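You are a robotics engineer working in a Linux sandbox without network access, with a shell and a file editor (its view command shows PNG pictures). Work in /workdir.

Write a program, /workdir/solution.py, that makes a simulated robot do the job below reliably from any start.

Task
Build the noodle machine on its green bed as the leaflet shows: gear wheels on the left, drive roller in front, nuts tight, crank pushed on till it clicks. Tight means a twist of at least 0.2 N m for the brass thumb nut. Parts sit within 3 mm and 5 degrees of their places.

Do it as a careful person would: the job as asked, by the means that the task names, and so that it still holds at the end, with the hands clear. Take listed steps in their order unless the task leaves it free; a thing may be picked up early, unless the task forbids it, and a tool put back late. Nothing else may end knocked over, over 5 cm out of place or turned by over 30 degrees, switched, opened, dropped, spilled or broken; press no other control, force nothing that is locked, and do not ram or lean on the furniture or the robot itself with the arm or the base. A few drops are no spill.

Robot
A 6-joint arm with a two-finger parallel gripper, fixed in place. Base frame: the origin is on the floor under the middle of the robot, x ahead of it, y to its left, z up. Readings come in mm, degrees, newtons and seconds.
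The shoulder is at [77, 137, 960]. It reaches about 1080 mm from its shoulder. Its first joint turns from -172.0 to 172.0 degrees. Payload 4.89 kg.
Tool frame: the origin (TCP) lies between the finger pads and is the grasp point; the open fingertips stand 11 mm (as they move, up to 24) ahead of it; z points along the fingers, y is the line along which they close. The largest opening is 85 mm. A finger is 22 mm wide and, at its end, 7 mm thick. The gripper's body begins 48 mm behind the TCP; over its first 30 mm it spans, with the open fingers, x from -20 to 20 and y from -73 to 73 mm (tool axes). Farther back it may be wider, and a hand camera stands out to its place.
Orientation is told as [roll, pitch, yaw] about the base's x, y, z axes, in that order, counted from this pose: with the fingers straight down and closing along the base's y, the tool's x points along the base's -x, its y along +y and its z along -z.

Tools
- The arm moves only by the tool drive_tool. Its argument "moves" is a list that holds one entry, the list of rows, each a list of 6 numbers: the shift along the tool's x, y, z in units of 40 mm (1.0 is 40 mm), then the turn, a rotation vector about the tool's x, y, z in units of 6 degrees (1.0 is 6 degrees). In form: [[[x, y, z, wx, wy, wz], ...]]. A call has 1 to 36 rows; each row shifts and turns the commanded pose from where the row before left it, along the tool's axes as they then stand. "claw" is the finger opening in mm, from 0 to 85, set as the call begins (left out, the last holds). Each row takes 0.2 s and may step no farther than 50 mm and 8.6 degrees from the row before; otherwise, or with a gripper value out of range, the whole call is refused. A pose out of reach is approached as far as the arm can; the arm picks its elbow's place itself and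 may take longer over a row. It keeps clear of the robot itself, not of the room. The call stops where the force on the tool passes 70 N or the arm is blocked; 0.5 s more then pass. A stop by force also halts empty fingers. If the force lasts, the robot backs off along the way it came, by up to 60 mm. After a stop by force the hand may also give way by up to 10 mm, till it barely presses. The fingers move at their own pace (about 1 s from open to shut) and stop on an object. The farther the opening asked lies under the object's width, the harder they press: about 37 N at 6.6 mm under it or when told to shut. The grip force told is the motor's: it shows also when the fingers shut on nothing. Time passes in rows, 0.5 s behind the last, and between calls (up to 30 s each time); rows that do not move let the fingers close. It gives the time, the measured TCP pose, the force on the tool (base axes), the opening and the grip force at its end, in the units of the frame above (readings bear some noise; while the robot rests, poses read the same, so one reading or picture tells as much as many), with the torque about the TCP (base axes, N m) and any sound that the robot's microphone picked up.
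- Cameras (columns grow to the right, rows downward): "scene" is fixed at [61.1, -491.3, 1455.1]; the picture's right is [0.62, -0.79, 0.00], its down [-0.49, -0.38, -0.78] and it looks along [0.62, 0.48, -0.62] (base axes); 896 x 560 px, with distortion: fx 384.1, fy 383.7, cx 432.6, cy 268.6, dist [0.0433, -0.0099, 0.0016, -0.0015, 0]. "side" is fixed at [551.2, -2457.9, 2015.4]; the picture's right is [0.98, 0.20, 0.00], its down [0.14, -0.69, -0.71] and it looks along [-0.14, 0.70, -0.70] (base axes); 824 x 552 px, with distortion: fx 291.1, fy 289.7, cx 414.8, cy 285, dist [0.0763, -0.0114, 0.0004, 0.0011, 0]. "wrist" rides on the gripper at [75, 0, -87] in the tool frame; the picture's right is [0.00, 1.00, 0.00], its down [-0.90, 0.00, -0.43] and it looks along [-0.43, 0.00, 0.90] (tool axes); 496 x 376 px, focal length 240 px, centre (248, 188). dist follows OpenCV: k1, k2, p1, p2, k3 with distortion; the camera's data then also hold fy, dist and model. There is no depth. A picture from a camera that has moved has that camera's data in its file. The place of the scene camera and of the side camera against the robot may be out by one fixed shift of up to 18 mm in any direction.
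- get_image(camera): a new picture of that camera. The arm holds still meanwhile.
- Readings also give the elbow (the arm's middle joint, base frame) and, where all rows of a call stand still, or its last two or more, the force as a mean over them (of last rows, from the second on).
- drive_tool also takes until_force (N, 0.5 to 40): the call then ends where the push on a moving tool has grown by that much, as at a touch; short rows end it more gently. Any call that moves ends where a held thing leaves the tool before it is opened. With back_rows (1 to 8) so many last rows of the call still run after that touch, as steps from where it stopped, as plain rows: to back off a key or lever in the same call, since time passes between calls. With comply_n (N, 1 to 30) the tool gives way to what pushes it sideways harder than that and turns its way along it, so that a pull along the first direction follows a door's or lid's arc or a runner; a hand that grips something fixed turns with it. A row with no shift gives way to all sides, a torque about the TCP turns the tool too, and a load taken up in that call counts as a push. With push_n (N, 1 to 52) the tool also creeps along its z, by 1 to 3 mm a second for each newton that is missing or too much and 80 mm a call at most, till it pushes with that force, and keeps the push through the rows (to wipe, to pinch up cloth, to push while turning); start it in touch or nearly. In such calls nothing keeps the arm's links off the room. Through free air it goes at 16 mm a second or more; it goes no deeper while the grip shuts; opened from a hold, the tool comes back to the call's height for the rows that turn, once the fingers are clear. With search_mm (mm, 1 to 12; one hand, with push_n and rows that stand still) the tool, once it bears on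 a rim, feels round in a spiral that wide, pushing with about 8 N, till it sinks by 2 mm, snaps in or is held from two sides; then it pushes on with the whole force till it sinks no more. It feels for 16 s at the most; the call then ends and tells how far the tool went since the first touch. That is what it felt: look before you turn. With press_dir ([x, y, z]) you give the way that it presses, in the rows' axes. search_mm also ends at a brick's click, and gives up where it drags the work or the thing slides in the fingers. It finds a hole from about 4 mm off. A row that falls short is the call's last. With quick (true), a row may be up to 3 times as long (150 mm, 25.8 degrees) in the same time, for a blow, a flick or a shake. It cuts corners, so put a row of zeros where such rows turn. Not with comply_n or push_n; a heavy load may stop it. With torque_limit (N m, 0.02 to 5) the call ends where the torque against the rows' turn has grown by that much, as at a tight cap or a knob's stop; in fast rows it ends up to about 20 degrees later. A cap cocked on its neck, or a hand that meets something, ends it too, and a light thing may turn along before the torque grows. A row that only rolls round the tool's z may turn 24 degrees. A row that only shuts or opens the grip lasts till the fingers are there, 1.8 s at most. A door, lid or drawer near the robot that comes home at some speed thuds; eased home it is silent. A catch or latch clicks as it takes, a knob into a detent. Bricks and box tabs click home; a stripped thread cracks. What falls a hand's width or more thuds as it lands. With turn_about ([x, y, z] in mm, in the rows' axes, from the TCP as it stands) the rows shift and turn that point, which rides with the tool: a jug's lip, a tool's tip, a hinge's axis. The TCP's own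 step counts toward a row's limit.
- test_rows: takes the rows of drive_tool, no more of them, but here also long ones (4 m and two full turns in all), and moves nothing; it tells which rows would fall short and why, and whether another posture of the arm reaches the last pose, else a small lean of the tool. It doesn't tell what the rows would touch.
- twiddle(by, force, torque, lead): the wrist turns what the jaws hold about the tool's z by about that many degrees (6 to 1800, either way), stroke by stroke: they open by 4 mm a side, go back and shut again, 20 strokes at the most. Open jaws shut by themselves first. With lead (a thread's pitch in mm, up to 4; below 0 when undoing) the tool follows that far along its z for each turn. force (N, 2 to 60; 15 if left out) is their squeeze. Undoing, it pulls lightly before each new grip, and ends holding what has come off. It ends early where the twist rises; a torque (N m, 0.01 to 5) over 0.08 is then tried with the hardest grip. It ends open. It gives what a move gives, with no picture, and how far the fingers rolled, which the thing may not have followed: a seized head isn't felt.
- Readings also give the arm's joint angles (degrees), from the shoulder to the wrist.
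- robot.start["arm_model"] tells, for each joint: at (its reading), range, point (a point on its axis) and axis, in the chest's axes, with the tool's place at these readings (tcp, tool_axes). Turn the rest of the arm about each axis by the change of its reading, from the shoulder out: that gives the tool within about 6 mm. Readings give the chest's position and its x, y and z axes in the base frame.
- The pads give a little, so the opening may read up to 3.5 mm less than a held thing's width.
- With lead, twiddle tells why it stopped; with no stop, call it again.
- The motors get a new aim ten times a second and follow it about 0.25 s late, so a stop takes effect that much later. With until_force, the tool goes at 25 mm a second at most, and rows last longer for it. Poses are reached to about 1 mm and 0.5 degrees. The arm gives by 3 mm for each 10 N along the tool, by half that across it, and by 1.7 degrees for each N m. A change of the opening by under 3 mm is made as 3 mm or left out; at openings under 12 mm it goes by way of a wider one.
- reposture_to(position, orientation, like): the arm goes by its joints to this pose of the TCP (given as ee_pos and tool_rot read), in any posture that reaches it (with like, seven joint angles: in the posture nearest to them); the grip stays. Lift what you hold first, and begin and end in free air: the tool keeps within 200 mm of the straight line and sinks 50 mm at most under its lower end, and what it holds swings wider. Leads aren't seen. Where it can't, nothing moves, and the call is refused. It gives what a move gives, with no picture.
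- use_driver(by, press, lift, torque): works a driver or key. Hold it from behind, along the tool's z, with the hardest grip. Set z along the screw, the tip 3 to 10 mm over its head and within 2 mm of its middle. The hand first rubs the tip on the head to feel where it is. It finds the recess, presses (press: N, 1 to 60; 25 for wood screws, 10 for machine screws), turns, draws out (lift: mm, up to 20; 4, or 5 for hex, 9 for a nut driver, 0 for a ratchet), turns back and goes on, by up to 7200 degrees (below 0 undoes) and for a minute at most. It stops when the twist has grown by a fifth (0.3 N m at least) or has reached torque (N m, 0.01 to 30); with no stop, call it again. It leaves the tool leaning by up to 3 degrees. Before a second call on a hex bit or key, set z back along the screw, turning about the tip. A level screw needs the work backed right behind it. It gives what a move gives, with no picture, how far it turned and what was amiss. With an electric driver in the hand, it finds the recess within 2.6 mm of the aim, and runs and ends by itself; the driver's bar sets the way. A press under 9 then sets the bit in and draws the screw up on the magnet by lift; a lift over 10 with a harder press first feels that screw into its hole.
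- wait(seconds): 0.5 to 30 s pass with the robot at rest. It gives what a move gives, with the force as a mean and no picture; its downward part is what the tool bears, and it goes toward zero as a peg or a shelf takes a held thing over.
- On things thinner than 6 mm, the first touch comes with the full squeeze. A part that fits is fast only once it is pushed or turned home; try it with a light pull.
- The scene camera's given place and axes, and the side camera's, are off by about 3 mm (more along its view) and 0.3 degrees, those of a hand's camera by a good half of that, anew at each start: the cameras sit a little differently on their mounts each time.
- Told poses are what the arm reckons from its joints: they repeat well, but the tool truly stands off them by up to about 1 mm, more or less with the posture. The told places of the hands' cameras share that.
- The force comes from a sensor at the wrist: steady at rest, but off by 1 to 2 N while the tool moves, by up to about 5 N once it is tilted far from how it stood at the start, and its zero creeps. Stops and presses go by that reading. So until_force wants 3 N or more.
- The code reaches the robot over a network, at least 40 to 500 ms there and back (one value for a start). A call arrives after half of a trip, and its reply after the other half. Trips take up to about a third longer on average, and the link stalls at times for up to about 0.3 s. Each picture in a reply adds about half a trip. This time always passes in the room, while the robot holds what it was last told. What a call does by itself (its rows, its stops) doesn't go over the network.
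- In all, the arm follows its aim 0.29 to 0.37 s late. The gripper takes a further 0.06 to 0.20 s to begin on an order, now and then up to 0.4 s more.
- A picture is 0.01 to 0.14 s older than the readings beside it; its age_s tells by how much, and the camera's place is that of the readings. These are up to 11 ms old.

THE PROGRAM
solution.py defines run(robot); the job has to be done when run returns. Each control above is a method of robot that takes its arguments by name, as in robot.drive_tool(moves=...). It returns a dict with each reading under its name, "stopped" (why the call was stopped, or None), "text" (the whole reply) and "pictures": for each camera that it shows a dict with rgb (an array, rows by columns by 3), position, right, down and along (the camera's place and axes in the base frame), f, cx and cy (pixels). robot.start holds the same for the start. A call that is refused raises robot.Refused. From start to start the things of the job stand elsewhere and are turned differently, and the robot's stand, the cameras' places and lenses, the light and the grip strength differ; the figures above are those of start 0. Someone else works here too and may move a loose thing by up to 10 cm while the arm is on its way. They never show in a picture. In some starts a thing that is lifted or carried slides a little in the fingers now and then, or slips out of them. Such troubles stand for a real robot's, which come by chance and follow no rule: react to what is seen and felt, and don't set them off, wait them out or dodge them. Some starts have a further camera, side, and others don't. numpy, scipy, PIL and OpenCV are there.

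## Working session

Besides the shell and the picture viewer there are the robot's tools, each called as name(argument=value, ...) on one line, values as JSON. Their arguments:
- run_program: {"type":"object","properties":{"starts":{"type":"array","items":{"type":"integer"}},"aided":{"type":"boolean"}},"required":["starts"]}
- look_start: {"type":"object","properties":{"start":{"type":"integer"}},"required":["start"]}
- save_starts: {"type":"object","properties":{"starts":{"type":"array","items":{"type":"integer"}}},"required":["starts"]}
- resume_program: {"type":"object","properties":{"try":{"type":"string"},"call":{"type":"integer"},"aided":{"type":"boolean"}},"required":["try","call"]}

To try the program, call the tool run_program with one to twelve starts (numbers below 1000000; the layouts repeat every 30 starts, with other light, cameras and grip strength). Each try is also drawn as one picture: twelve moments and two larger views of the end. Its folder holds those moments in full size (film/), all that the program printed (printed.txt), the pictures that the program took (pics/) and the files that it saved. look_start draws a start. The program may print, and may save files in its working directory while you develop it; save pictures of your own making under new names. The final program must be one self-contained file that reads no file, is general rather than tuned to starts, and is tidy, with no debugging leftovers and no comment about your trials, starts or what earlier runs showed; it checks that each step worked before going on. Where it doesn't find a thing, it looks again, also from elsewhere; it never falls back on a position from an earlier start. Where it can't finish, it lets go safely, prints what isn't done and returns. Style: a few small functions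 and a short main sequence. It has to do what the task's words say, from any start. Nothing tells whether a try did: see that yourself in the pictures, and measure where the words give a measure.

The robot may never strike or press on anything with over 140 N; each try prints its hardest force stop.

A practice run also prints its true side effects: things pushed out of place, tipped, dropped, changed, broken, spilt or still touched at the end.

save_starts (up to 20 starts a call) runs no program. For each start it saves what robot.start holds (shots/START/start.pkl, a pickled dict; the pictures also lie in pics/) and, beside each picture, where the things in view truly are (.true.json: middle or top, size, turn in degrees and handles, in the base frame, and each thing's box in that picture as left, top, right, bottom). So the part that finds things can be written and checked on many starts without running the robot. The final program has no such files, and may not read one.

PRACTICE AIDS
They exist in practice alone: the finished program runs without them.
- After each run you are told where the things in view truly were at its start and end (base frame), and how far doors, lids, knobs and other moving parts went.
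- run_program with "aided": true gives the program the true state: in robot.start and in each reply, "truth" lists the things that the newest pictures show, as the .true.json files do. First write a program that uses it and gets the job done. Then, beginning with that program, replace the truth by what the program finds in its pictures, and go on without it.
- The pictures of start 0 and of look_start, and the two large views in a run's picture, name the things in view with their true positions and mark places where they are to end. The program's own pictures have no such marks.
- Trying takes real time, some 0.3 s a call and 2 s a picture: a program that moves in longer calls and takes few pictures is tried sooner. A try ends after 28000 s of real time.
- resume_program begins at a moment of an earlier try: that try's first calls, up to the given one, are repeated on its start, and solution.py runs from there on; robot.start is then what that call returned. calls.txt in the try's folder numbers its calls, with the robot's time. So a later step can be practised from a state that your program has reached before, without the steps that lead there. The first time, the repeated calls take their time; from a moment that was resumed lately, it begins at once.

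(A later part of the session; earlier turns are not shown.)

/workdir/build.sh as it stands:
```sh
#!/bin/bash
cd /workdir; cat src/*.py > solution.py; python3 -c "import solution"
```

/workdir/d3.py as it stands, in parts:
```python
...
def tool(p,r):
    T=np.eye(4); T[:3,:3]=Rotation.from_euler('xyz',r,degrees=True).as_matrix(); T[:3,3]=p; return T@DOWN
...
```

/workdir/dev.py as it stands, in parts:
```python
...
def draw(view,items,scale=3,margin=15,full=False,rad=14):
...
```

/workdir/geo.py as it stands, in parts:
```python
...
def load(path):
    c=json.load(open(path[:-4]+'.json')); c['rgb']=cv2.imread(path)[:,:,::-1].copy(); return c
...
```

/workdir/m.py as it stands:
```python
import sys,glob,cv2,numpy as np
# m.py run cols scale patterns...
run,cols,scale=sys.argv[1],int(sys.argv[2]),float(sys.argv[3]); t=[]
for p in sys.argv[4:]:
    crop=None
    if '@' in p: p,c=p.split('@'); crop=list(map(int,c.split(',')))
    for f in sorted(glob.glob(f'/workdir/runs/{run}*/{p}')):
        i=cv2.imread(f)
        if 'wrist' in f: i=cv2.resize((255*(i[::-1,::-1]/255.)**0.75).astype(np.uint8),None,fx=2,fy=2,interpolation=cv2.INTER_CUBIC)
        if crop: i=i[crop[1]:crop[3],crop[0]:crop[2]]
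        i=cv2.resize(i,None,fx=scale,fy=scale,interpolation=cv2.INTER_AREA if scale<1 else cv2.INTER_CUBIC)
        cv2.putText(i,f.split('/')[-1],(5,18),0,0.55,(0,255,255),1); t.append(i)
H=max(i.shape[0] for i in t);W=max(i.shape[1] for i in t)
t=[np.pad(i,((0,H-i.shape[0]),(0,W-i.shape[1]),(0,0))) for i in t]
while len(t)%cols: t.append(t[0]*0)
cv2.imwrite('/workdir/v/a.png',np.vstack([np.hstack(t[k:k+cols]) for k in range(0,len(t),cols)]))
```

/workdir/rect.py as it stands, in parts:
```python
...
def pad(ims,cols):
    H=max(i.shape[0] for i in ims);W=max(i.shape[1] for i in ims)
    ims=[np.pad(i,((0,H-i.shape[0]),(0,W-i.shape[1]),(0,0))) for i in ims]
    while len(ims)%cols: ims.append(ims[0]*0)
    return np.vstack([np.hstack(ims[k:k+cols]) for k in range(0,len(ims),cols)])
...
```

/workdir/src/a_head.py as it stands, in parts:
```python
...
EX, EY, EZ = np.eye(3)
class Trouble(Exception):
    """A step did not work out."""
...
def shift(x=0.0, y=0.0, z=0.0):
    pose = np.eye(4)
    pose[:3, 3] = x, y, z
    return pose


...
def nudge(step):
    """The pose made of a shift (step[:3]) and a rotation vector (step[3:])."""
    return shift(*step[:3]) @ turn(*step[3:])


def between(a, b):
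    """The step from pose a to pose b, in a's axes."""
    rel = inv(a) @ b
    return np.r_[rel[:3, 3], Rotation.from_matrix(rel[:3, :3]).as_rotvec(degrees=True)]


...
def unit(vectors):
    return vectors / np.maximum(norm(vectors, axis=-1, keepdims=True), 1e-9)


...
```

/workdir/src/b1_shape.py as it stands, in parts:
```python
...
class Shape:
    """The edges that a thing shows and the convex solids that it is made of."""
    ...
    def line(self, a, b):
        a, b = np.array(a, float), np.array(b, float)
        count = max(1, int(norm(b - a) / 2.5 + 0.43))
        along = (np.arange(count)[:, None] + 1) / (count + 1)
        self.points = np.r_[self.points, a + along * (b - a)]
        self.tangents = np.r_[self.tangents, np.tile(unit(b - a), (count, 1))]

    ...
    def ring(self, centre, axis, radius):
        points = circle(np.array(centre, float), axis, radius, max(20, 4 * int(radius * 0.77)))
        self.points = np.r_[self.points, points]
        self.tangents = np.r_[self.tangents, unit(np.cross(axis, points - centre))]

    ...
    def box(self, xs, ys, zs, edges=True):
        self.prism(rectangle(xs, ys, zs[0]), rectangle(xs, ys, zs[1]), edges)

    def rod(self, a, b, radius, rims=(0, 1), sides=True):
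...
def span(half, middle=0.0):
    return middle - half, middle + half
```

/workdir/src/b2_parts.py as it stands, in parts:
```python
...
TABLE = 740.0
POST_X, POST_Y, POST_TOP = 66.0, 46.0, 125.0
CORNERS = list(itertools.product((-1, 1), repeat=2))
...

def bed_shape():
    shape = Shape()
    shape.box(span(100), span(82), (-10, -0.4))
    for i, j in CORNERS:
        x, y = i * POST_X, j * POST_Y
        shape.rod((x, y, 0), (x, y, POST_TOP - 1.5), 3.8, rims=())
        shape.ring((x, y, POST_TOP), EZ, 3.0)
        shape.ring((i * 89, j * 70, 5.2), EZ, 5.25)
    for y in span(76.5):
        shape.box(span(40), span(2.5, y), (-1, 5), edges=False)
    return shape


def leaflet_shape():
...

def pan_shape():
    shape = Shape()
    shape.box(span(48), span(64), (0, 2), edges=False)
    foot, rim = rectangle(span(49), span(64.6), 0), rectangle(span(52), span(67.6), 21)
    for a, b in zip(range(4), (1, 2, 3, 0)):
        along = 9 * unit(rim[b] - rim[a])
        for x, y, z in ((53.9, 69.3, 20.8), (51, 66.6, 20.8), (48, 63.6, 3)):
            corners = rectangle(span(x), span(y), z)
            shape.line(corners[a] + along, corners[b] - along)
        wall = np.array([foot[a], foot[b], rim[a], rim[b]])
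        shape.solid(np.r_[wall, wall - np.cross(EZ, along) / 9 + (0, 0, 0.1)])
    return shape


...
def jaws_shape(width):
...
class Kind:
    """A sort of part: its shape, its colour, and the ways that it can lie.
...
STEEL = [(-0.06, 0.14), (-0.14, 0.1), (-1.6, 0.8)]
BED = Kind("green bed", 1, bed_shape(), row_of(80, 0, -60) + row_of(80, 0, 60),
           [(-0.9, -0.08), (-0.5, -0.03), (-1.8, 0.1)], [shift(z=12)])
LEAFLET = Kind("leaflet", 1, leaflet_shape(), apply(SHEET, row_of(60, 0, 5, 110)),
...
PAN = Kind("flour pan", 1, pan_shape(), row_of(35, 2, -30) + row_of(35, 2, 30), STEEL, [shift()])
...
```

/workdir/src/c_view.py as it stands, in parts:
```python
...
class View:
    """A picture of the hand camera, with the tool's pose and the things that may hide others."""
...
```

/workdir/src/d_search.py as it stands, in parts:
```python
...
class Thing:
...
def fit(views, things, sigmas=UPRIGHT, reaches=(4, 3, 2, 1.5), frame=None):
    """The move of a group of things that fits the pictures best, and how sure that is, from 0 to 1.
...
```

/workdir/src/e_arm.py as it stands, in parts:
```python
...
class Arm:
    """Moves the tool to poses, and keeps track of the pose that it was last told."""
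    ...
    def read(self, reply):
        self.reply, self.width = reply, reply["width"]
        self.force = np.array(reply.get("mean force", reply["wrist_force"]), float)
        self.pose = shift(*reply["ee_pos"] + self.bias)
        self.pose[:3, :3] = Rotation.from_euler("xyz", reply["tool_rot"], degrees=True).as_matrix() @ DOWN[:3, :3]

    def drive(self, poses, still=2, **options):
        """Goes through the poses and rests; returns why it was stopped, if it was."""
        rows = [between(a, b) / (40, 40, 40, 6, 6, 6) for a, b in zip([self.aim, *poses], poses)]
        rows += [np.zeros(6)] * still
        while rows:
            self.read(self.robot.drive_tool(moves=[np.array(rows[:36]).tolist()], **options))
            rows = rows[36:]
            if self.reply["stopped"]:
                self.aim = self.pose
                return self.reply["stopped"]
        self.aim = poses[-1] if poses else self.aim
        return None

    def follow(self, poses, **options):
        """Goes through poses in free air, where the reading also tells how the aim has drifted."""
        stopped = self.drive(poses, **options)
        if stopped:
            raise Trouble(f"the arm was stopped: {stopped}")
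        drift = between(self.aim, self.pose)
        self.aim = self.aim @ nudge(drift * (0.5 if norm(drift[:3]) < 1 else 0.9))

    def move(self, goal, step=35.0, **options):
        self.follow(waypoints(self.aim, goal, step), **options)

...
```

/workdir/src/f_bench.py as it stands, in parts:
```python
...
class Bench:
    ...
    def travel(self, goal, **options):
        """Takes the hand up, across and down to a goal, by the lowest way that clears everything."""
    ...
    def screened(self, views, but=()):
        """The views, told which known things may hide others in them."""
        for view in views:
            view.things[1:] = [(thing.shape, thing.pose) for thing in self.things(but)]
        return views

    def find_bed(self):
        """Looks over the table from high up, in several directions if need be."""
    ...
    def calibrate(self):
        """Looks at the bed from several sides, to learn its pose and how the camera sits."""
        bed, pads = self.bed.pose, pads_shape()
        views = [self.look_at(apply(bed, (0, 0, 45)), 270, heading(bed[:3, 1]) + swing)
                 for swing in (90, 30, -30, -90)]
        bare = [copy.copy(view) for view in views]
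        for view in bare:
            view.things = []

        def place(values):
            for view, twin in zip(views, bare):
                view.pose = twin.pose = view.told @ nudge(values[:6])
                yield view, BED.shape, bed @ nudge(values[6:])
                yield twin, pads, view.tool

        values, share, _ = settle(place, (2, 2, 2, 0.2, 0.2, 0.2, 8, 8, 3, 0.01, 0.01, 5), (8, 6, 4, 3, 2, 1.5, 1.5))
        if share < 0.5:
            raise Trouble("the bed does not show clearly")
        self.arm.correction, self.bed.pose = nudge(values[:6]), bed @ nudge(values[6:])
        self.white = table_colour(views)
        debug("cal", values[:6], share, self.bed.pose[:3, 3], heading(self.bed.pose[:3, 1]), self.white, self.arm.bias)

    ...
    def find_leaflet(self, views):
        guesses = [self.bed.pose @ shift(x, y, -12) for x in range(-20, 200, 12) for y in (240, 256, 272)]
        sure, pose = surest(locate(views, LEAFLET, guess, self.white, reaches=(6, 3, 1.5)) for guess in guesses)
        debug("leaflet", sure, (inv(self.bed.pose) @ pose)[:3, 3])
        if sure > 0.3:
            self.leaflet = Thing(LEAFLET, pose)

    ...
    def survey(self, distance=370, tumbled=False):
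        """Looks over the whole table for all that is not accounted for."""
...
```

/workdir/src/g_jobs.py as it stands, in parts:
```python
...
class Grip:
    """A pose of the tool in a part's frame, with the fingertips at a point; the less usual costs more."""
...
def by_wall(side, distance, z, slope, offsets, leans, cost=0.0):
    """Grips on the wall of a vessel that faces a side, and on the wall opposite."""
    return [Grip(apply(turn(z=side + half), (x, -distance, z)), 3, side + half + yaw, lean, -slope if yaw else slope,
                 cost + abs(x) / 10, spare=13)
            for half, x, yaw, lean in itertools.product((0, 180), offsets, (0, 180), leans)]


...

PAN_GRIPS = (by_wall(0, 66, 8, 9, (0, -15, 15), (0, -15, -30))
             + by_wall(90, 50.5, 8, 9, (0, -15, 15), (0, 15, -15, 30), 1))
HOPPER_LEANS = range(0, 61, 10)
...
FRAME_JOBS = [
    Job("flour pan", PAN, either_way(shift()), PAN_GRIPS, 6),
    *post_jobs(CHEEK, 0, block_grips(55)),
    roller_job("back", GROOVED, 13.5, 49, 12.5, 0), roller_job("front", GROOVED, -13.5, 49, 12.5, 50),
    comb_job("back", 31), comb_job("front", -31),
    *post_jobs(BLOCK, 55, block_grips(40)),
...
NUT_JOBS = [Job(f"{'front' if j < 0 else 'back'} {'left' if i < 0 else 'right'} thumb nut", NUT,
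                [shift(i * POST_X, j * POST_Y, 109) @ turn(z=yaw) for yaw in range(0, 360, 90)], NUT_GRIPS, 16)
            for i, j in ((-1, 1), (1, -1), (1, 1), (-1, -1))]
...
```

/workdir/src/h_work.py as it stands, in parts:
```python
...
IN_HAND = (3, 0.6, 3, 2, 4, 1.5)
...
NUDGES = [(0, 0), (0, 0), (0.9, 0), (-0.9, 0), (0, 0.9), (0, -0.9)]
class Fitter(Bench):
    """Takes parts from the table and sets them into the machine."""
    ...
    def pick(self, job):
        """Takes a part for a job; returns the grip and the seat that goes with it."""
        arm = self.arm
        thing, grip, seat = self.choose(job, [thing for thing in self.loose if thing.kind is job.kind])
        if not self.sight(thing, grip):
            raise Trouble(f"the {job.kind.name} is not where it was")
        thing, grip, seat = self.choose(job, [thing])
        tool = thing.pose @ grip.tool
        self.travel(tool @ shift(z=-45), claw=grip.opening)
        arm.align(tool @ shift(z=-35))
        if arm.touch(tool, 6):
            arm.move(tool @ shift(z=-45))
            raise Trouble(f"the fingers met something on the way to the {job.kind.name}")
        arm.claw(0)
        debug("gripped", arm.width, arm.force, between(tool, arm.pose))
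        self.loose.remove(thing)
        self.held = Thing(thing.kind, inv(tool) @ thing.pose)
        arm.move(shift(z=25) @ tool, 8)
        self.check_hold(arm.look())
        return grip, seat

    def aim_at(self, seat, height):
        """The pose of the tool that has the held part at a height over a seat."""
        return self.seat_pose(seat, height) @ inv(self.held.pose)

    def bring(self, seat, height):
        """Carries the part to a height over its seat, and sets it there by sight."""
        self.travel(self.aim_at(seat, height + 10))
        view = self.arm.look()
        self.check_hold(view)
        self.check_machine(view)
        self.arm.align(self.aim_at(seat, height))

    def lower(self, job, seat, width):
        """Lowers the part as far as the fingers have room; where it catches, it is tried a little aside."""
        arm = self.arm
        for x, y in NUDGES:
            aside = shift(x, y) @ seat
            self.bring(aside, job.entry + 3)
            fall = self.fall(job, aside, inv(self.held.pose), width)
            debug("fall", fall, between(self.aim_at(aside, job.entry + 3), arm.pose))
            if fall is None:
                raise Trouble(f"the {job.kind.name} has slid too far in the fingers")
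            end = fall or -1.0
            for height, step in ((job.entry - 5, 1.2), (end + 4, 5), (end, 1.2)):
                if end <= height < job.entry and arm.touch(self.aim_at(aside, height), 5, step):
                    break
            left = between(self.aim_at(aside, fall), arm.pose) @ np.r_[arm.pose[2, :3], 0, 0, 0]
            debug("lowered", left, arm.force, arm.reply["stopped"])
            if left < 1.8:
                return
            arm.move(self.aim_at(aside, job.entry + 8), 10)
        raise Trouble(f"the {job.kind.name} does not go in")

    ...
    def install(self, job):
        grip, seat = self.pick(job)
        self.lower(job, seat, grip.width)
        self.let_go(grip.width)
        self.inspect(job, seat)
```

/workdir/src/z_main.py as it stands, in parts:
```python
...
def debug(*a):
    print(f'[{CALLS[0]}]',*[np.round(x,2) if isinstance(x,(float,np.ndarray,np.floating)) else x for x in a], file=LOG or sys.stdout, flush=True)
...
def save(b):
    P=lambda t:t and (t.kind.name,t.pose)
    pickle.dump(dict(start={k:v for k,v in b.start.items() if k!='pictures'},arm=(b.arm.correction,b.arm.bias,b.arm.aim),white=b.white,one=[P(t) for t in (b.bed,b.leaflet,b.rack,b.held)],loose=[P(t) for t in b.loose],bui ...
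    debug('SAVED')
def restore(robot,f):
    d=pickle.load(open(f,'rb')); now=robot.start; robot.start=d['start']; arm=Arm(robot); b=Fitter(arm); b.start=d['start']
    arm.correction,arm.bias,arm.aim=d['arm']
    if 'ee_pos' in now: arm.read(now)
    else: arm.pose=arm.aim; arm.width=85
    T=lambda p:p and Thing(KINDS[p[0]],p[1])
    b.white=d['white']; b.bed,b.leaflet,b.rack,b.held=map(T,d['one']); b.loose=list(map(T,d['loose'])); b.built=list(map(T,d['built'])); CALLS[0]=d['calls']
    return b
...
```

```bash
cd /workdir; cat > ed.py <<'EOF'
import re
def edit(p,*pairs):
    p='/workdir/src/'+[f for f in __import__('os').listdir('/workdir/src') if f.startswith(p)][0]; s=open(p).read()
    for a,b in zip(pairs[::2],pairs[1::2]):
        assert s.count(a)==1,(s.count(a),a)
        s=s.replace(a,b)
    open(p,'w').write(s)
def func(p,name,new):
    """replace a def (any indent) by new text"""
    p='/workdir/src/'+[f for f in __import__('os').listdir('/workdir/src') if f.startswith(p)][0]; L=open(p).read().split('\n')
    i=[k for k,l in enumerate(L) if re.match(rf'\s*(def|class) {name}[(:]',l)]; assert len(i)==1,(name,i); i=i[0]
    ind=len(L[i])-len(L[i].lstrip()); j=i+1
    while j<len(L) and (not L[j].strip() or len(L[j])-len(L[j].lstrip())>ind): j+=1
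    while not L[j-1].strip(): j-=1
    if new.strip(): L[i:j]=new.strip('\n').split('\n')
    else: del L[i:j+(1 if ind else 2)]
    open(p,'w').write('\n'.join(L))
EOF
python3 - <<'EOF'
from ed import *
func('b2','bed_shape','''
def bed_shape():
    shape = Shape()
    shape.box(span(99.9), span(81.9), (-12, -2))
    for i, j in CORNERS:
        x, y = i * POST_X, j * POST_Y
        shape.rod((x, y, 0), (x, y, POST_TOP - 1.5), 3.75, rims=())
        shape.ring((x, y, POST_TOP - 0.2), EZ, 3.0)
        shape.ring((i * 89, j * 70, 3.4), EZ, 5.25)
    for y in span(73.9):
        shape.box(span(39), span(2.5, y), (-2, 7), edges=False)
    return shape
''')
func('b2','pan_shape','''
def pan_shape():
    shape = Shape()
    shape.box(span(52), span(67.6), (0, 2), edges=False)
    for side in (-1, 1):
        shape.box(span(0.9, side * 52.45), span(68), (0, 21), edges=False)
        shape.box(span(52), span(0.9, side * 67.95), (0, 21), edges=False)
        for x, y, z in ((53.9, 69.3, 20.8), (51, 66.6, 20.8), (48, 63.6, 3)):
            shape.line((side * x, 9 - y, z), (side * x, y - 9, z))
            shape.line((9 - x, side * y, z), (x - 9, side * y, z))
    return shape
''')
edit('b2','66.0, 46.0, 125.0','66.0, 46.0, 123.0','[shift(z=12)])','[shift(z=14)])')
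edit('f_','shift(x, y, -12)','shift(x, y, -14)','8, 8, 3, 0.01, 0.01, 5)','8, 8, 1, 0.01, 0.01, 5)')
edit('g_','''(by_wall(0, 66, 8, 9, (0, -15, 15), (0, -15, -30))
             + by_wall(90, 50.5, 8, 9, (0, -15, 15), (0, 15, -15, 30), 1))''','''(by_wall(0, 68, 9, 0, (0, -15, 15), (0, -10))
             + by_wall(90, 52.5, 7, 0, (0, -15, 15), (0, 15, -15, 30), 1))''','PAN_GRIPS, 6)','PAN_GRIPS, 7)','NUT_GRIPS, 16)','NUT_GRIPS, 14)')
func('e_','drive','''
    def drive(self, poses, still=2, **options):
        """Goes through the poses and rests; returns why it was stopped, if it was."""
        way = [self.aim, *poses]
        rows = [between(a, b) / (40, 40, 40, 6, 6, 6) for a, b in zip(way, poses)] + [np.zeros(6)] * still
        for first in range(0, len(rows), 36):
            self.read(self.robot.drive_tool(moves=[np.array(rows[first:first + 36]).tolist()], **options))
            if self.reply["stopped"]:
                self.aim = self.pose
                return self.reply["stopped"]
        self.aim = way[-1]
        return None
''')
func('e_','follow','''
    def follow(self, poses, **options):
        """Goes through poses in free air, where the reading also tells how far the arm sags."""
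        stopped = self.drive(poses, **options)
        if stopped:
            raise Trouble(f"the arm was stopped: {stopped}")
        drift = between(self.aim, self.pose)
        if np.abs(drift / (1, 1, 1, 0.6, 0.6, 0.6)).max() > 1:
            self.aim = self.pose
''')
func('e_','align','''
    def align(self, goal, reach=0.0):
        """Moves to a pose as closely as the arm can, for a point that lies reach ahead of the TCP."""
        for _ in range(3):
            self.move(goal, 10)
            error = between(goal @ shift(z=reach), self.pose @ shift(z=reach))
            if np.abs(error / (0.5, 0.5, 0.8, 0.45, 0.45, 0.45)).max() < 1:
                return
            self.aim = self.aim @ nudge(0.8 * between(self.aim, self.pose))
''')
func('e_','touch','''
    def touch(self, goal, force, gentle=(0.0, 0.0)):
        """Moves straight towards a pose, the first and last gentle mm slowly; tells whether a push ended that."""
        start, way = self.aim, between(self.aim, goal)
        length = max(norm(way[:3]), 0.01)
        marks = [0.0]
        while marks[-1] < length:
            slow = marks[-1] < gentle[0] or marks[-1] + 4 > length - gentle[1]
            marks.append(min(length, marks[-1] + (1.3 if slow else 5)))
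        if not self.drive([start @ nudge(way * mark / length) for mark in marks[1:]], until_force=force):
            return False
        self.aim = start @ nudge(way * np.clip(between(start, self.pose)[:3] @ way[:3] / length ** 2, 0, 1))
        return True

    def short_of(self, goal, way):
        """How far the tool is from a pose, along a way."""
        return (goal[:3, 3] - self.pose[:3, 3]) @ way

    def sink(self, goal, force, gentle, slack):
        """Touches on towards a pose till the tool gets no farther; tells whether it came within slack."""
        way = unit(goal[:3, 3] - self.aim[:3, 3])
        for _ in range(4):
            before = self.short_of(goal, way)
            if not self.touch(goal, force, gentle) or self.short_of(goal, way) < slack:
                return True
            debug("touched", before, self.short_of(goal, way), self.force)
            if before - self.short_of(goal, way) < 1.5:
                break
        return False
''')
func('h_','lower','''
    def lower(self, job, seat, width):
        """Lowers the part as far as the fingers have room; where it catches, it is tried a little aside."""
        arm = self.arm
        for x, y in NUDGES:
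            aside = shift(x, y) @ seat
            self.bring(aside, job.entry + 3)
            fall = self.fall(job, aside, inv(self.held.pose), width)
            debug("fall", fall, between(self.aim_at(aside, job.entry + 3), arm.pose))
            if fall is None:
                raise Trouble(f"the {job.kind.name} has slid too far in the fingers")
            if arm.sink(self.aim_at(aside, fall or -1.5), 6, (8, 4), 1.5 if fall else 3):
                debug("lowered", arm.short_of(self.aim_at(aside, fall), -EZ), arm.force, bool(arm.reply["stopped"]))
                return
            arm.move(self.aim_at(aside, job.entry + 8), 10)
        raise Trouble(f"the {job.kind.name} does not go in")
''')
edit('h_','''        self.travel(tool @ shift(z=-45), claw=grip.opening)
        arm.align(tool @ shift(z=-35))
        if arm.touch(tool, 6):
''','''        self.travel(tool @ shift(z=-35), claw=grip.opening)
        if not arm.sink(tool, 6, (0, 0), 1):
''','self.arm.align(self.aim_at(seat, height))','self.arm.align(self.aim_at(seat, height), self.held.pose[2, 3])')
EOF
cat > exp.py <<'EOF'
b=Fitter(Arm(robot)); b.start=robot.start
b.find_bed(); b.calibrate(); b.survey(); save(b)
for job in FRAME_JOBS:
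    debug('=====',job.name); b.install(job); save(b)
EOF
./build.sh
```

```text
(no output)
```

run_program(starts=[0,1])

```text
start 0: the program ran to its end; ended at 260 s after 120 calls; force stops 0; side effects: none; picture: runs/012_start0/film.png
truly, at the start (base frame, mm): flour pan middle [772.0, -282.0, 751.0], turned -43.0 degrees; side cheek middle [430.0, -232.0, 768.0], turned 109.0 degrees; bearing block middle [530.0, -99.0, 760.0], turned 47.0 degrees; top bar middle [547.0, -263.0, 752.0], turned 30.0 degrees; side cheek middle [665.0, -341.0, 768.0], turned -53.0 degrees; bearing block middle [642.0, -411.0, 760.0], turned -47.0 degrees; top bar middle [571.0, -402.0, 752.0], turned -42.0 degrees; noodle comb middle [714.0, 117.0, 773.0], turned -128.0 degrees; noodle comb middle [740.0, 97.0, 773.0], turned -128.0 degrees; grooved roller middle [773.0, 77.0, 780.0], turned -38.0 degrees; grooved roller middle [809.0, 50.0, 780.0], turned -38.0 degrees; long drive roller middle [843.0, 12.0, 780.0], turned -38.0 degrees; short smooth roller middle [891.0, -13.0, 780.0], turned -38.0 degrees; dough hopper middle [1065.0, -174.0, 760.0], turned 104.0 degrees; brass thumb nut middle [379.0, -301.0, 748.0], turned -157.0 degrees; brass thumb nut middle [479.0, -341.0, 748.0], turned -160.0 degrees
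truly, at the end (base frame, mm): flour pan middle [661.0, -139.0, 765.0], turned 45.0 degrees; side cheek middle [707.0, -91.0, 782.0], turned 135.0 degrees; bearing block middle [530.0, -99.0, 760.0], turned 47.0 degrees; top bar middle [547.0, -263.0, 752.0], turned 30.0 degrees; side cheek middle [614.0, -184.0, 782.0], turned -45.0 degrees; bearing block middle [642.0, -411.0, 760.0], turned -47.0 degrees; top bar middle [571.0, -402.0, 752.0], turned -42.0 degrees; noodle comb middle [776.0, -56.0, 743.0], turned -30.0 degrees; noodle comb middle [739.0, 98.0, 773.0], turned -128.0 degrees; grooved roller middle [673.0, -143.0, 803.0], turned -45.0 degrees; grooved roller middle [654.0, -125.0, 803.0], turned -45.0 degrees; long drive roller middle [843.0, 13.0, 780.0], turned -38.0 degrees; short smooth roller middle [890.0, -13.0, 780.0], turned -38.0 degrees; dough hopper middle [1065.0, -174.0, 760.0], turned 104.0 degrees; brass thumb nut middle [379.0, -301.0, 748.0], turned -157.0 degrees; brass thumb nut middle [479.0, -341.0, 748.0], turned -160.0 degrees
ions)
                     ^^^^^^^^^^^^^^^^^^^^^^^^^^^^^^^^^^^^^^^^^^^^
  File "solution.py", line 731, in follow
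    raise Trouble(f"the arm was stopped: {stopped}")
<run_path>.Trouble: the arm was stopped: stopped in row 12: the held thing left the tool; the commanded pose is now the measured one

real 403

start 1: the program ran to its end; ended at 133 s after 59 calls; force stops 0; side effects: nm pan is still touched; picture: runs/012_start1/film.png
truly, at the start (base frame, mm): flour pan middle [634.0, 356.0, 751.0], turned 11.0 degrees; side cheek middle [299.0, 366.0, 768.0], turned -85.0 degrees; bearing block middle [318.0, 86.0, 760.0], turned 78.0 degrees; top bar middle [359.0, 337.0, 752.0], turned 97.0 degrees; side cheek middle [639.0, 222.0, 768.0], turned -4.0 degrees; bearing block middle [616.0, 110.0, 760.0], turned -38.0 degrees; top bar middle [449.0, 133.0, 752.0], turned -110.0 degrees; noodle comb middle [352.0, 548.0, 773.0], turned -91.0 degrees; noodle comb middle [384.0, 547.0, 773.0], turned -91.0 degrees; grooved roller middle [424.0, 551.0, 780.0], turned -1.0 degrees; grooved roller middle [469.0, 549.0, 780.0], turned -1.0 degrees; long drive roller middle [518.0, 540.0, 780.0], turned -1.0 degrees; short smooth roller middle [572.0, 547.0, 780.0], turned -1.0 degrees; dough hopper middle [792.0, 581.0, 760.0], turned 56.0 degrees; brass thumb nut middle [370.0, -14.0, 748.0], turned -104.0 degrees; brass thumb nut middle [508.0, 47.0, 748.0], turned -95.0 degrees
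truly, at the end (base frame, mm): flour pan middle [464.0, 320.0, 773.0], turned 91.0 degrees; side cheek middle [299.0, 366.0, 768.0], turned -85.0 degrees; bearing block middle [318.0, 86.0, 760.0], turned 78.0 degrees; top bar middle [359.0, 337.0, 752.0], turned 97.0 degrees; side cheek middle [639.0, 222.0, 768.0], turned -4.0 degrees; bearing block middle [616.0, 110.0, 760.0], turned -38.0 degrees; top bar middle [449.0, 133.0, 752.0], turned -110.0 degrees; noodle comb middle [352.0, 548.0, 773.0], turned -91.0 degrees; noodle comb middle [384.0, 547.0, 773.0], turned -91.0 degrees; grooved roller middle [424.0, 551.0, 780.0], turned -1.0 degrees; grooved roller middle [469.0, 549.0, 780.0], turned -1.0 degrees; long drive roller middle [518.0, 540.0, 780.0], turned -1.0 degrees; short smooth roller middle [572.0, 547.0, 780.0], turned -1.0 degrees; dough hopper middle [792.0, 581.0, 760.0], turned 56.0 degrees; brass thumb nut middle [370.0, -14.0, 748.0], turned -104.0 degrees; brass thumb nut middle [508.0, 47.0, 748.0], turned -95.0 degrees
File "solution.py", line 1213, in install
    self.lower(job, seat, grip.width)
    ~~~~~~~~~~^^^^^^^^^^^^^^^^^^^^^^^
  File "solution.py", line 1186, in lower
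    raise Trouble(f"the {job.kind.name} has slid too far in the fingers")
<run_path>.Trouble: the flour pan has slid too far in the fingers

real 190
```

```bash
cd /workdir; grep -v -e found -e '  see' -e travel runs/012_start0/log.txt | cut -c1-150 | sed -n '4,90p'; echo; grep -v -e found -e '  see' -e travel runs/012_start1/log.txt | cut -c1-150 | sed -n '4,40p'
```

```text
[24] SAVED
[24] ===== flour pan
[24] choose 5.0 0.0 [  0. -68.  33.] [-0.  0. -1.]
[26] choose 5.0 0.0 [  0. -68.  33.] [-0.  0. -1.]
[29] gripped 2.9 [-0.11  0.3   0.69] [-0.56  0.45 -0.43  0.1  -0.2  -0.25]
[31] hold 0.63 [ 0.5  -0.1  -0.42  0.23  0.69  0.5 ] 2.9 [ 0.17 -0.25 -1.19]
[33] hold 0.59 [-0.53  0.3   1.37 -0.81 -3.04 -0.45] 2.9 [ 0.47 -0.18 -1.28]
[33] machine 0.39 [-0.11  0.12 -0.09 -0.    0.   -0.01]
[36] fall 0.0 [ 0.72 -0.41 -0.42 -0.49  0.24 -0.06]
[37] touched 11.98 3.19 [-0.1 -0.2  0. ]
[38] lowered 1.16 [-1.09 -0.8   4.66] False
[42] machine 0.67 [ 0.23 -0.1  -0.29  0.    0.   -0.  ]
[42] inspect flour pan 0.71 [ 1.12  0.6   0.72 -0.14 -0.32 -0.04]
[42] SAVED
[42] ===== left side cheek
[42] choose 5.0 0.0 [ 0.  -0.  56.7] [-0.  0. -1.]
[44] choose 5.0 0.0 [ 0.  -0.  56.7] [-0.  0. -1.]
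[47] gripped 20.0 [ 0.06 -0.09  0.51] [ 0.16  0.41 -0.02 -0.    0.3  -0.2 ]
[49] hold 0.82 [ 0.01 -0.01 -0.11  0.05 -0.1   0.16] 20.0 [ 0.26 -0.1  -3.45]
[51] hold 0.78 [ 0.23  0.04  0.4  -0.22 -0.7  -0.04] 20.0 [ 0.18 -0.1  -3.27]
[51] machine 0.79 [ 0.1  -0.16  0.37  0.   -0.   -0.  ]
[52] fall 0.0 [-0.13 -0.48 -0.61 -0.16 -0.1  -0.29]
[53] lowered -0.09 [ 0.2   0.4  -1.32] False
[57] machine 0.68 [-0.05  0.02  0.04  0.   -0.    0.06]
[57] inspect left side cheek 0.6 [-0.37  0.15 -0.21 -0.55 -0.07  0.06]
[57] SAVED
[57] ===== right side cheek
[57] choose 5.0 0.0 [ 0.  -0.  56.7] [-0.  0. -1.]
[59] choose 5.0 0.0 [ 0.  -0.  56.7] [-0.  0. -1.]
[62] gripped 20.0 [ 0.28 -0.08  0.61] [ 0.23  0.87 -0.34 -0.2   0.1   0.06]
[64] hold 0.81 [ 0.16  0.12  0.4   0.22 -0.29 -0.12] 20.0 [ 0.26 -0.06 -3.12]
[66] hold 0.81 [-0.14 -0.04  0.29  0.14 -0.26  0.05] 20.0 [ 0.24 -0.42 -3.21]
[66] machine 0.66 [-0.02  0.23 -0.46  0.   -0.   -0.02]
[67] fall 0.0 [-0.4   0.3  -0.51 -0.04  0.15  0.17]
[68] touched 128.0 23.1 [ 0.1 -1.  -1.9]
[69] touched 23.1 22.6 [ 0.3 -0.5 -3. ]
[72] hold 0.82 [ 0.39  0.11  0.5   0.31 -1.31  0.02] 20.0 [ 0.42 -0.31 -3.09]
[72] machine 0.67 [ 0.19  0.02  0.03  0.   -0.   -0.02]
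[75] fall 0.0 [-0.68  0.23  0.14 -0.14 -0.05  0.08]
[76] lowered -0.26 [-0.27  0.15  0.28] False
[80] machine 0.62 [-0.17 -0.02  0.21  0.   -0.    0.06]
[80] inspect right side cheek 0.74 [ 0.99 -0.44 -0.03 -0.59  0.08 -0.14]
[80] SAVED
[80] ===== back grooved roller
[80] choose 5.0 0.0 [ 0.   -0.   16.46] [-0.  0. -1.]
[82] rack 0.62 [ 0.03 -0.07 -0.07 -0.    0.   -0.04]
[82] choose 5.0 0.0 [ 0.   -0.   16.46] [-0.  0. -1.]
[85] gripped 24.4 [ 1.1  -0.95  0.61] [-0.74 -0.19 -0.86  0.    0.2  -0.21]
[87] hold 0.53 [ 1.2  -0.01  1.49  0.03 -1.95  0.1 ] 24.4 [ 0.49 -0.22 -3.06]
[89] hold 0.61 [-0.08 -0.02  1.83  0.05  0.36 -0.  ] 24.4 [ 0.71 -0.25 -2.93]
[89] machine 0.52 [-0.17 -0.01 -0.1  -0.    0.    0.01]
[90] fall 0.0 [-0.11  0.03  0.63 -0.32  0.2   0.08]
[91] lowered -0.03 [-0.64 -0.31  1.91] False
[95] machine 0.55 [-0.02  0.1   0.03  0.   -0.   -0.04]
[95] inspect back grooved roller 0.5 [ 0.33 -0.24 -1.11 -0.   -0.11 -0.1 ]
[95] SAVED
[95] ===== front grooved roller
[95] choose 5.0 0.0 [ 0.   -0.   16.46] [-0.  0. -1.]
[97] rack 0.69 [ 0.16 -0.45  0.   -0.    0.    0.06]
[97] choose 5.0 0.0 [ 0.   -0.   16.46] [-0.  0. -1.]
[100] gripped 24.4 [ 0.85 -0.53  0.42] [ 0.35 -0.26  0.23 -0.2  -0.1   0.22]
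[102] hold 0.6 [ 0.2  -0.03  0.8   0.09 -0.06 -0.17] 24.4 [ 0.34  0.02 -2.93]
[104] hold 0.65 [-0.99 -0.    0.47  0.    0.14  0.06] 24.4 [ 3.42 -0.56 -3.76]
[104] machine 0.4 [-0.04 -0.13  0.01 -0.    0.    0.06]
[107] fall 0.0 [ 0.18  0.4   0.37 -0.11  0.02 -0.03]
[108] lowered -0.85 [ 5.29 -2.64 -1.19] False
[112] machine 0.47 [ 0.12 -0.04  0.08  0.    0.   -0.06]
[112] inspect front grooved roller 0.4 [ 0.11 -0.95 -0.69  0.    0.02  1.3 ]
[112] SAVED
[112] ===== back noodle comb
[112] choose 3.3 0.0 [ 0.   -0.   30.99] [-0.  0. -1.]
[114] rack 0.73 [ 0.17 -0.13  0.11 -0.    0.    0.01]
[114] choose 3.3 0.0 [ 0.   -0.   30.99] [-0.  0. -1.]
[117] gripped 6.0 [ 0.5  -0.23  0.49] [-0.37 -0.48  0.01  0.1   0.1   0.17]
[119] hold 0.77 [-0.57 -0.22 -1.03 -0.63  0.71  0.07] 6.0 [ 0.28 -0.3   0.  ]
Traceback (most recent call last):
  File "solution.py", line 1259, in run
    exec(open('/workdir/exp.py').read(),dict(globals(),robot=robot,fresh=fresh))
    ~~~~^^^^^^^^^^^^^^^^^^^^^^^^^^^^^^^^^^^^^^^^^^^^^^^^^^^^^^^^^^^^^^^^^^^^^^^^
  File "<string>", line 4, in <module>
  File "solution.py", line 1213, in install
    self.lower(job, seat, grip.width)
    ~~~~~~~~~~^^^^^^^^^^^^^^^^^^^^^^^
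  File "solution.py", line 1182, in lower
    self.bring(aside, job.entry + 3)
    ~~~~~~~~~~^^^^^^^^^^^^^^^^^^^^^^
  File "solution.py", line 1171, in bring

[24] SAVED
[24] ===== flour pan
[24] choose 5.0 0.0 [ -0. -68.  33.] [ 0.  0. -1.]
[26] choose 5.0 0.0 [ -0. -68.  33.] [ 0.  0. -1.]
[29] gripped 2.6 [0.15 0.19 0.21] [-0.52  0.2  -1.24  0.    0.3   0.12]
[31] hold 0.65 [ 0.56 -0.24 -1.42  1.02 -0.5   0.11] 2.6 [ 0.24 -0.42 -1.29]
[33] hold 0.49 [ 0.7   0.2   0.66  0.21 -1.83  0.56] 2.6 [ 0.66 -0.02 -1.06]
[33] machine 0.45 [ 0.01 -0.17 -0.03  0.    0.    0.01]
[36] fall 0.0 [-0.16  0.13  0.39 -0.04 -0.2  -0.31]
[37] touched 11.1 4.6 [ 0.9 -0.2  1.2]
[38] touched 4.6 4.3 [ 1.  -0.5  1.1]
[41] hold 0.57 [ 0.28 -0.02  0.18 -0.64  1.27  0.19] 2.6 [ 0.46 -0.37 -1.06]
[41] machine 0.44 [-0.23  0.17 -0.15  0.    0.   -0.01]
[44] fall 0.0 [-0.7   0.07  0.62 -0.19 -0.03 -0.24]
[45] touched 10.89 3.28 [ 0.6 -0.4  0.3]
[46] touched 3.28 3.29 [-1.03 -1.47  7.75]
[49] hold 0.48 [ 0.8   0.02 -0.38  0.17 -1.29  0.02] 2.6 [ 0.46 -0.28 -1.37]
[49] machine 0.45 [ 0.18 -0.01  0.03  0.    0.    0.01]
[51] fall 0.0 [-0.41  0.39  0.53  0.18 -0.13 -0.19]
[52] touched 10.96 4.56 [0.7 0.  0.7]
[53] touched 4.56 3.46 [ 0.8 -0.1 -0.5]
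[56] hold 0.54 [ 0.26  0.04 -0.66  0.24 -0.77 -0.07] 2.6 [ 0.46 -0.29 -1.27]
[56] machine 0.44 [-0.08 -0.17  0.02 -0.   -0.   -0.02]
[59] fall None [ 0.13  0.35 -0.63 -0.07  0.1  -0.37]
Traceback (most recent call last):
  File "solution.py", line 1259, in run
    exec(open('/workdir/exp.py').read(),dict(globals(),robot=robot,fresh=fresh))
    ~~~~^^^^^^^^^^^^^^^^^^^^^^^^^^^^^^^^^^^^^^^^^^^^^^^^^^^^^^^^^^^^^^^^^^^^^^^^
  File "<string>", line 4, in <module>
  File "solution.py", line 1213, in install
    self.lower(job, seat, grip.width)
    ~~~~~~~~~~^^^^^^^^^^^^^^^^^^^^^^^
  File "solution.py", line 1186, in lower
    raise Trouble(f"the {job.kind.name} has slid too far in the fingers")
<run_path>.Trouble: the flour pan has slid too far in the fingers
```

```bash
cd /workdir; python3 m.py 012 3 0.62 's033_003.jpg' 's031*.jpg' s119*.jpg s104_0*[13579].jpg; grep -A1 '\[119\]' runs/012_start0/log.txt | cut -c1-150; tail -4 runs/012_start0/replies.txt | cut -c1-200; ls runs/012_start0/s10* 
```

```text
[119] hold 0.77 [-0.57 -0.22 -1.03 -0.63  0.71  0.07] 6.0 [ 0.28 -0.3   0.  ]
[119] travel 25.0 950.0 950.0
Traceback (most recent call last):
[117] drive_tool {'claw': 0} 1 t: 253.8 | ee_pos: [714.0, 116.8, 807.9] | tool_rot: [-0.1, 0.1, 52.3] | wrist_force: [0.7, 0.1, 0.5] | mean force: [0.5, -0.23, 0.49] | torque: [-0.01, 0.09, 0.02] | wi
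[118] drive_tool {} 6 t: 255.8 | ee_pos: [713.7, 116.7, 832.4] | tool_rot: [-0.1, 0.1, 52.3] | wrist_force: [0.0, -0.5, -0.2] | mean force: [0.28, -0.3, 0.0] | torque: [0.07, -0.02, -0.01] | width: 6.
[119] get_image {'camera': 'wrist'} 0 taken
[120] drive_tool {} 18 t: 259.6 | ee_pos: [686.8, -115.2, 950.1] | tool_rot: [-0.4, -0.8, 46.4] | wrist_force: [0.2, 0.1, 0.5] | torque: [-0.02, 0.03, 0.0] | width: 0.0 | gripper_force: 27.8 | joint a
runs/012_start0/s102_028.jpg
runs/012_start0/s104_029.jpg
runs/012_start0/s104_030.jpg
```

View /workdir/v/a.png

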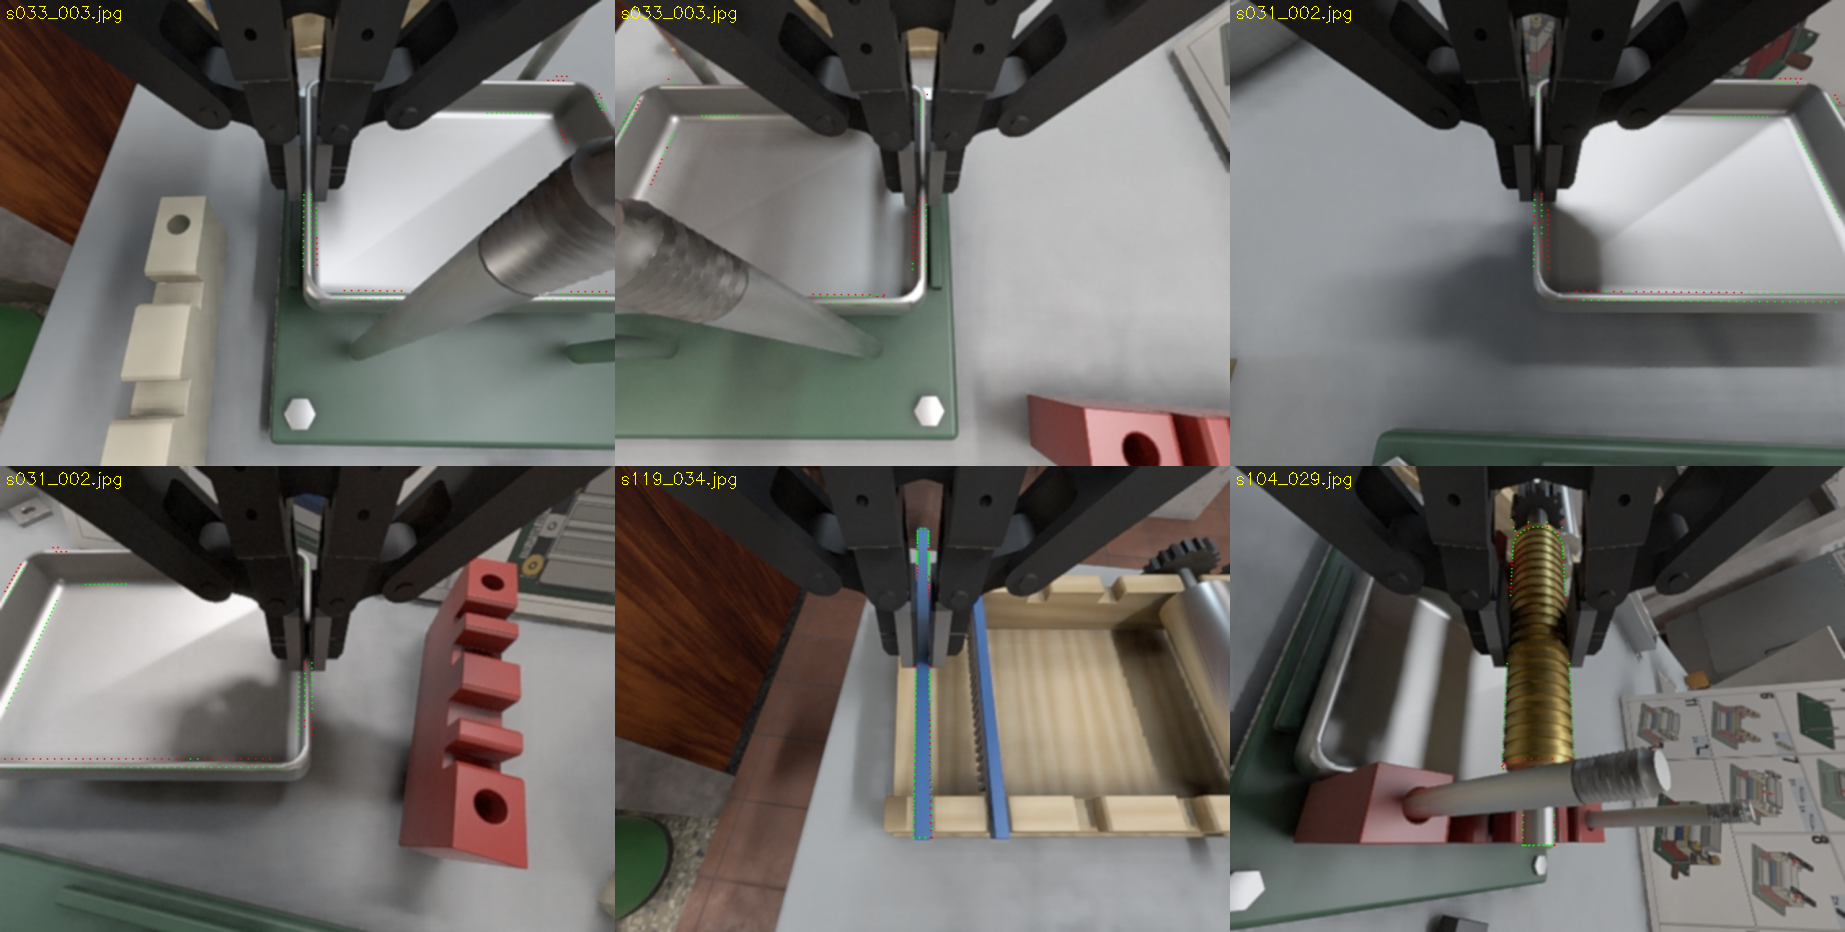

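```bash
cd /workdir; cat >> dev.py <<'EOF'

def pics(run):
    d=glob.glob(f'/workdir/runs/{run}*')[0]
    calls=[l for l in open(d+'/replies.txt')]; fs=sorted(glob.glob(d+'/pics/*wrist.png')); fs=[f for f in fs if '/000_' not in f]
    out={}; w=85; k=0; n=sum('get_image' in l for l in calls); fs=fs[-n:]
    for l in calls:
        if 'width: ' in l: w=float(l.split('width: ')[1].split()[0])
        if 'get_image' in l: out[int(l[1:l.index(']')])]=(fs[k],w); k+=1
    return d,out
def state(run,call):
    d=glob.glob(f'/workdir/runs/{run}*')[0]
    class R: start={}
    return restore(R,f'{d}/state{call}.pkl')
def view_at(run,call,b):
    f,w=pics(run)[1][call]; v=View(load(f),b.arm.correction); v.things=[(jaws_shape(round(w)),v.tool)]; return v
EOF
cat > d12.py <<'EOF'
from dev import *
def pan(r=1.5,h=20.3,floor=True):
    shape = Shape()
    shape.box(span(52), span(67.6), (0, 2), edges=False)
    for side in (-1, 1):
        shape.box(span(0.5, side * 51.5), span(67), (0, 19), edges=False)
        shape.box(span(51), span(0.5, side * 67), (0, 19), edges=False)
        shape.rod((side*52.45,-60,h),(side*52.45,60,h),r,rims=()); shape.rod((-45,side*67.95,h),(45,side*67.95,h),r,rims=())
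        if floor:
            x,y,z=48,63.6,3
            shape.line((side * x, 9 - y, z), (side * x, y - 9, z)); shape.line((9 - x, side * y, z), (x - 9, side * y, z))
    return shape
ims=[]
for sh in (PAN.shape,pan(),pan(floor=False)):
  K=Kind('p',1,sh,PAN.spots,STEEL,[])
  for run,yaw,calls in (('012_start0',180,(31,33)),('012_start1',0,(31,33,41,49))):
    b=state(run,24); b.loose=[t for t in b.loose if t.kind is not PAN]
    g=Grip((0,-68,9),3,yaw)
    for c in calls:
        v=view_at(run,c,b); b.screened([v]); guess=v.tool@inv(g.tool)
        m,s=fit([v],[Thing(K,guess)],IN_HAND,(8,5,3,2,1.5),v.tool); print(c,round(s,2),between(np.eye(4),inv(v.tool)@m@v.tool))
        if c in(31,) : ims.append(draw(v,[(sh,m@guess)],1.8,rad=10,full=True))
  print()
cv2.imwrite('v/a.png',pad(ims[2:4],2))
EOF
python3 d12.py
```

```text
31 0.63 [ 0.5  -0.1  -0.42  0.23  0.69  0.5 ]
33 0.59 [-0.04  0.2   1.11 -0.55 -2.38  0.06]
31 0.65 [ 0.56 -0.24 -1.42  1.02 -0.5   0.11]
33 0.43 [ 1.07 -0.11 -0.23  0.59 -1.98  0.45]
41 0.47 [-0.56 -0.2   0.21  0.18  0.86  0.54]
49 0.39 [-0.53  0.17 -0.09  0.49 -1.72  0.07]

31 0.61 [ 0.29 -0.18  0.08  0.4   0.73  0.36]
33 0.44 [ 0.13  0.05 -0.48 -0.26 -0.93  0.09]
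31 0.64 [-0.03 -0.72 -0.38 -0.87  0.97 -0.47]
33 0.33 [ 0.87  0.05  0.01  0.54 -1.99  0.42]
41 0.41 [ 0.62  0.21  0.75  0.08 -1.4  -0.3 ]
49 0.52 [ 2.53 -0.05 -0.2   0.43 -2.35  1.05]

31 0.66 [-0.06 -0.39  0.82  0.24 -0.5   0.63]
33 0.41 [ 0.04  0.06 -0.25  0.31  1.1   0.26]
31 0.51 [ 0.04 -0.02  0.02 -0.1  -0.09 -0.13]
33 0.36 [ 0.54  0.14  0.39  0.07 -0.15 -0.08]
41 0.39 [ 0.81  0.12  0.28  0.01 -0.7  -0.03]
49 0.41 [ 2.23  0.09  0.45  0.03 -1.1   0.41]
```

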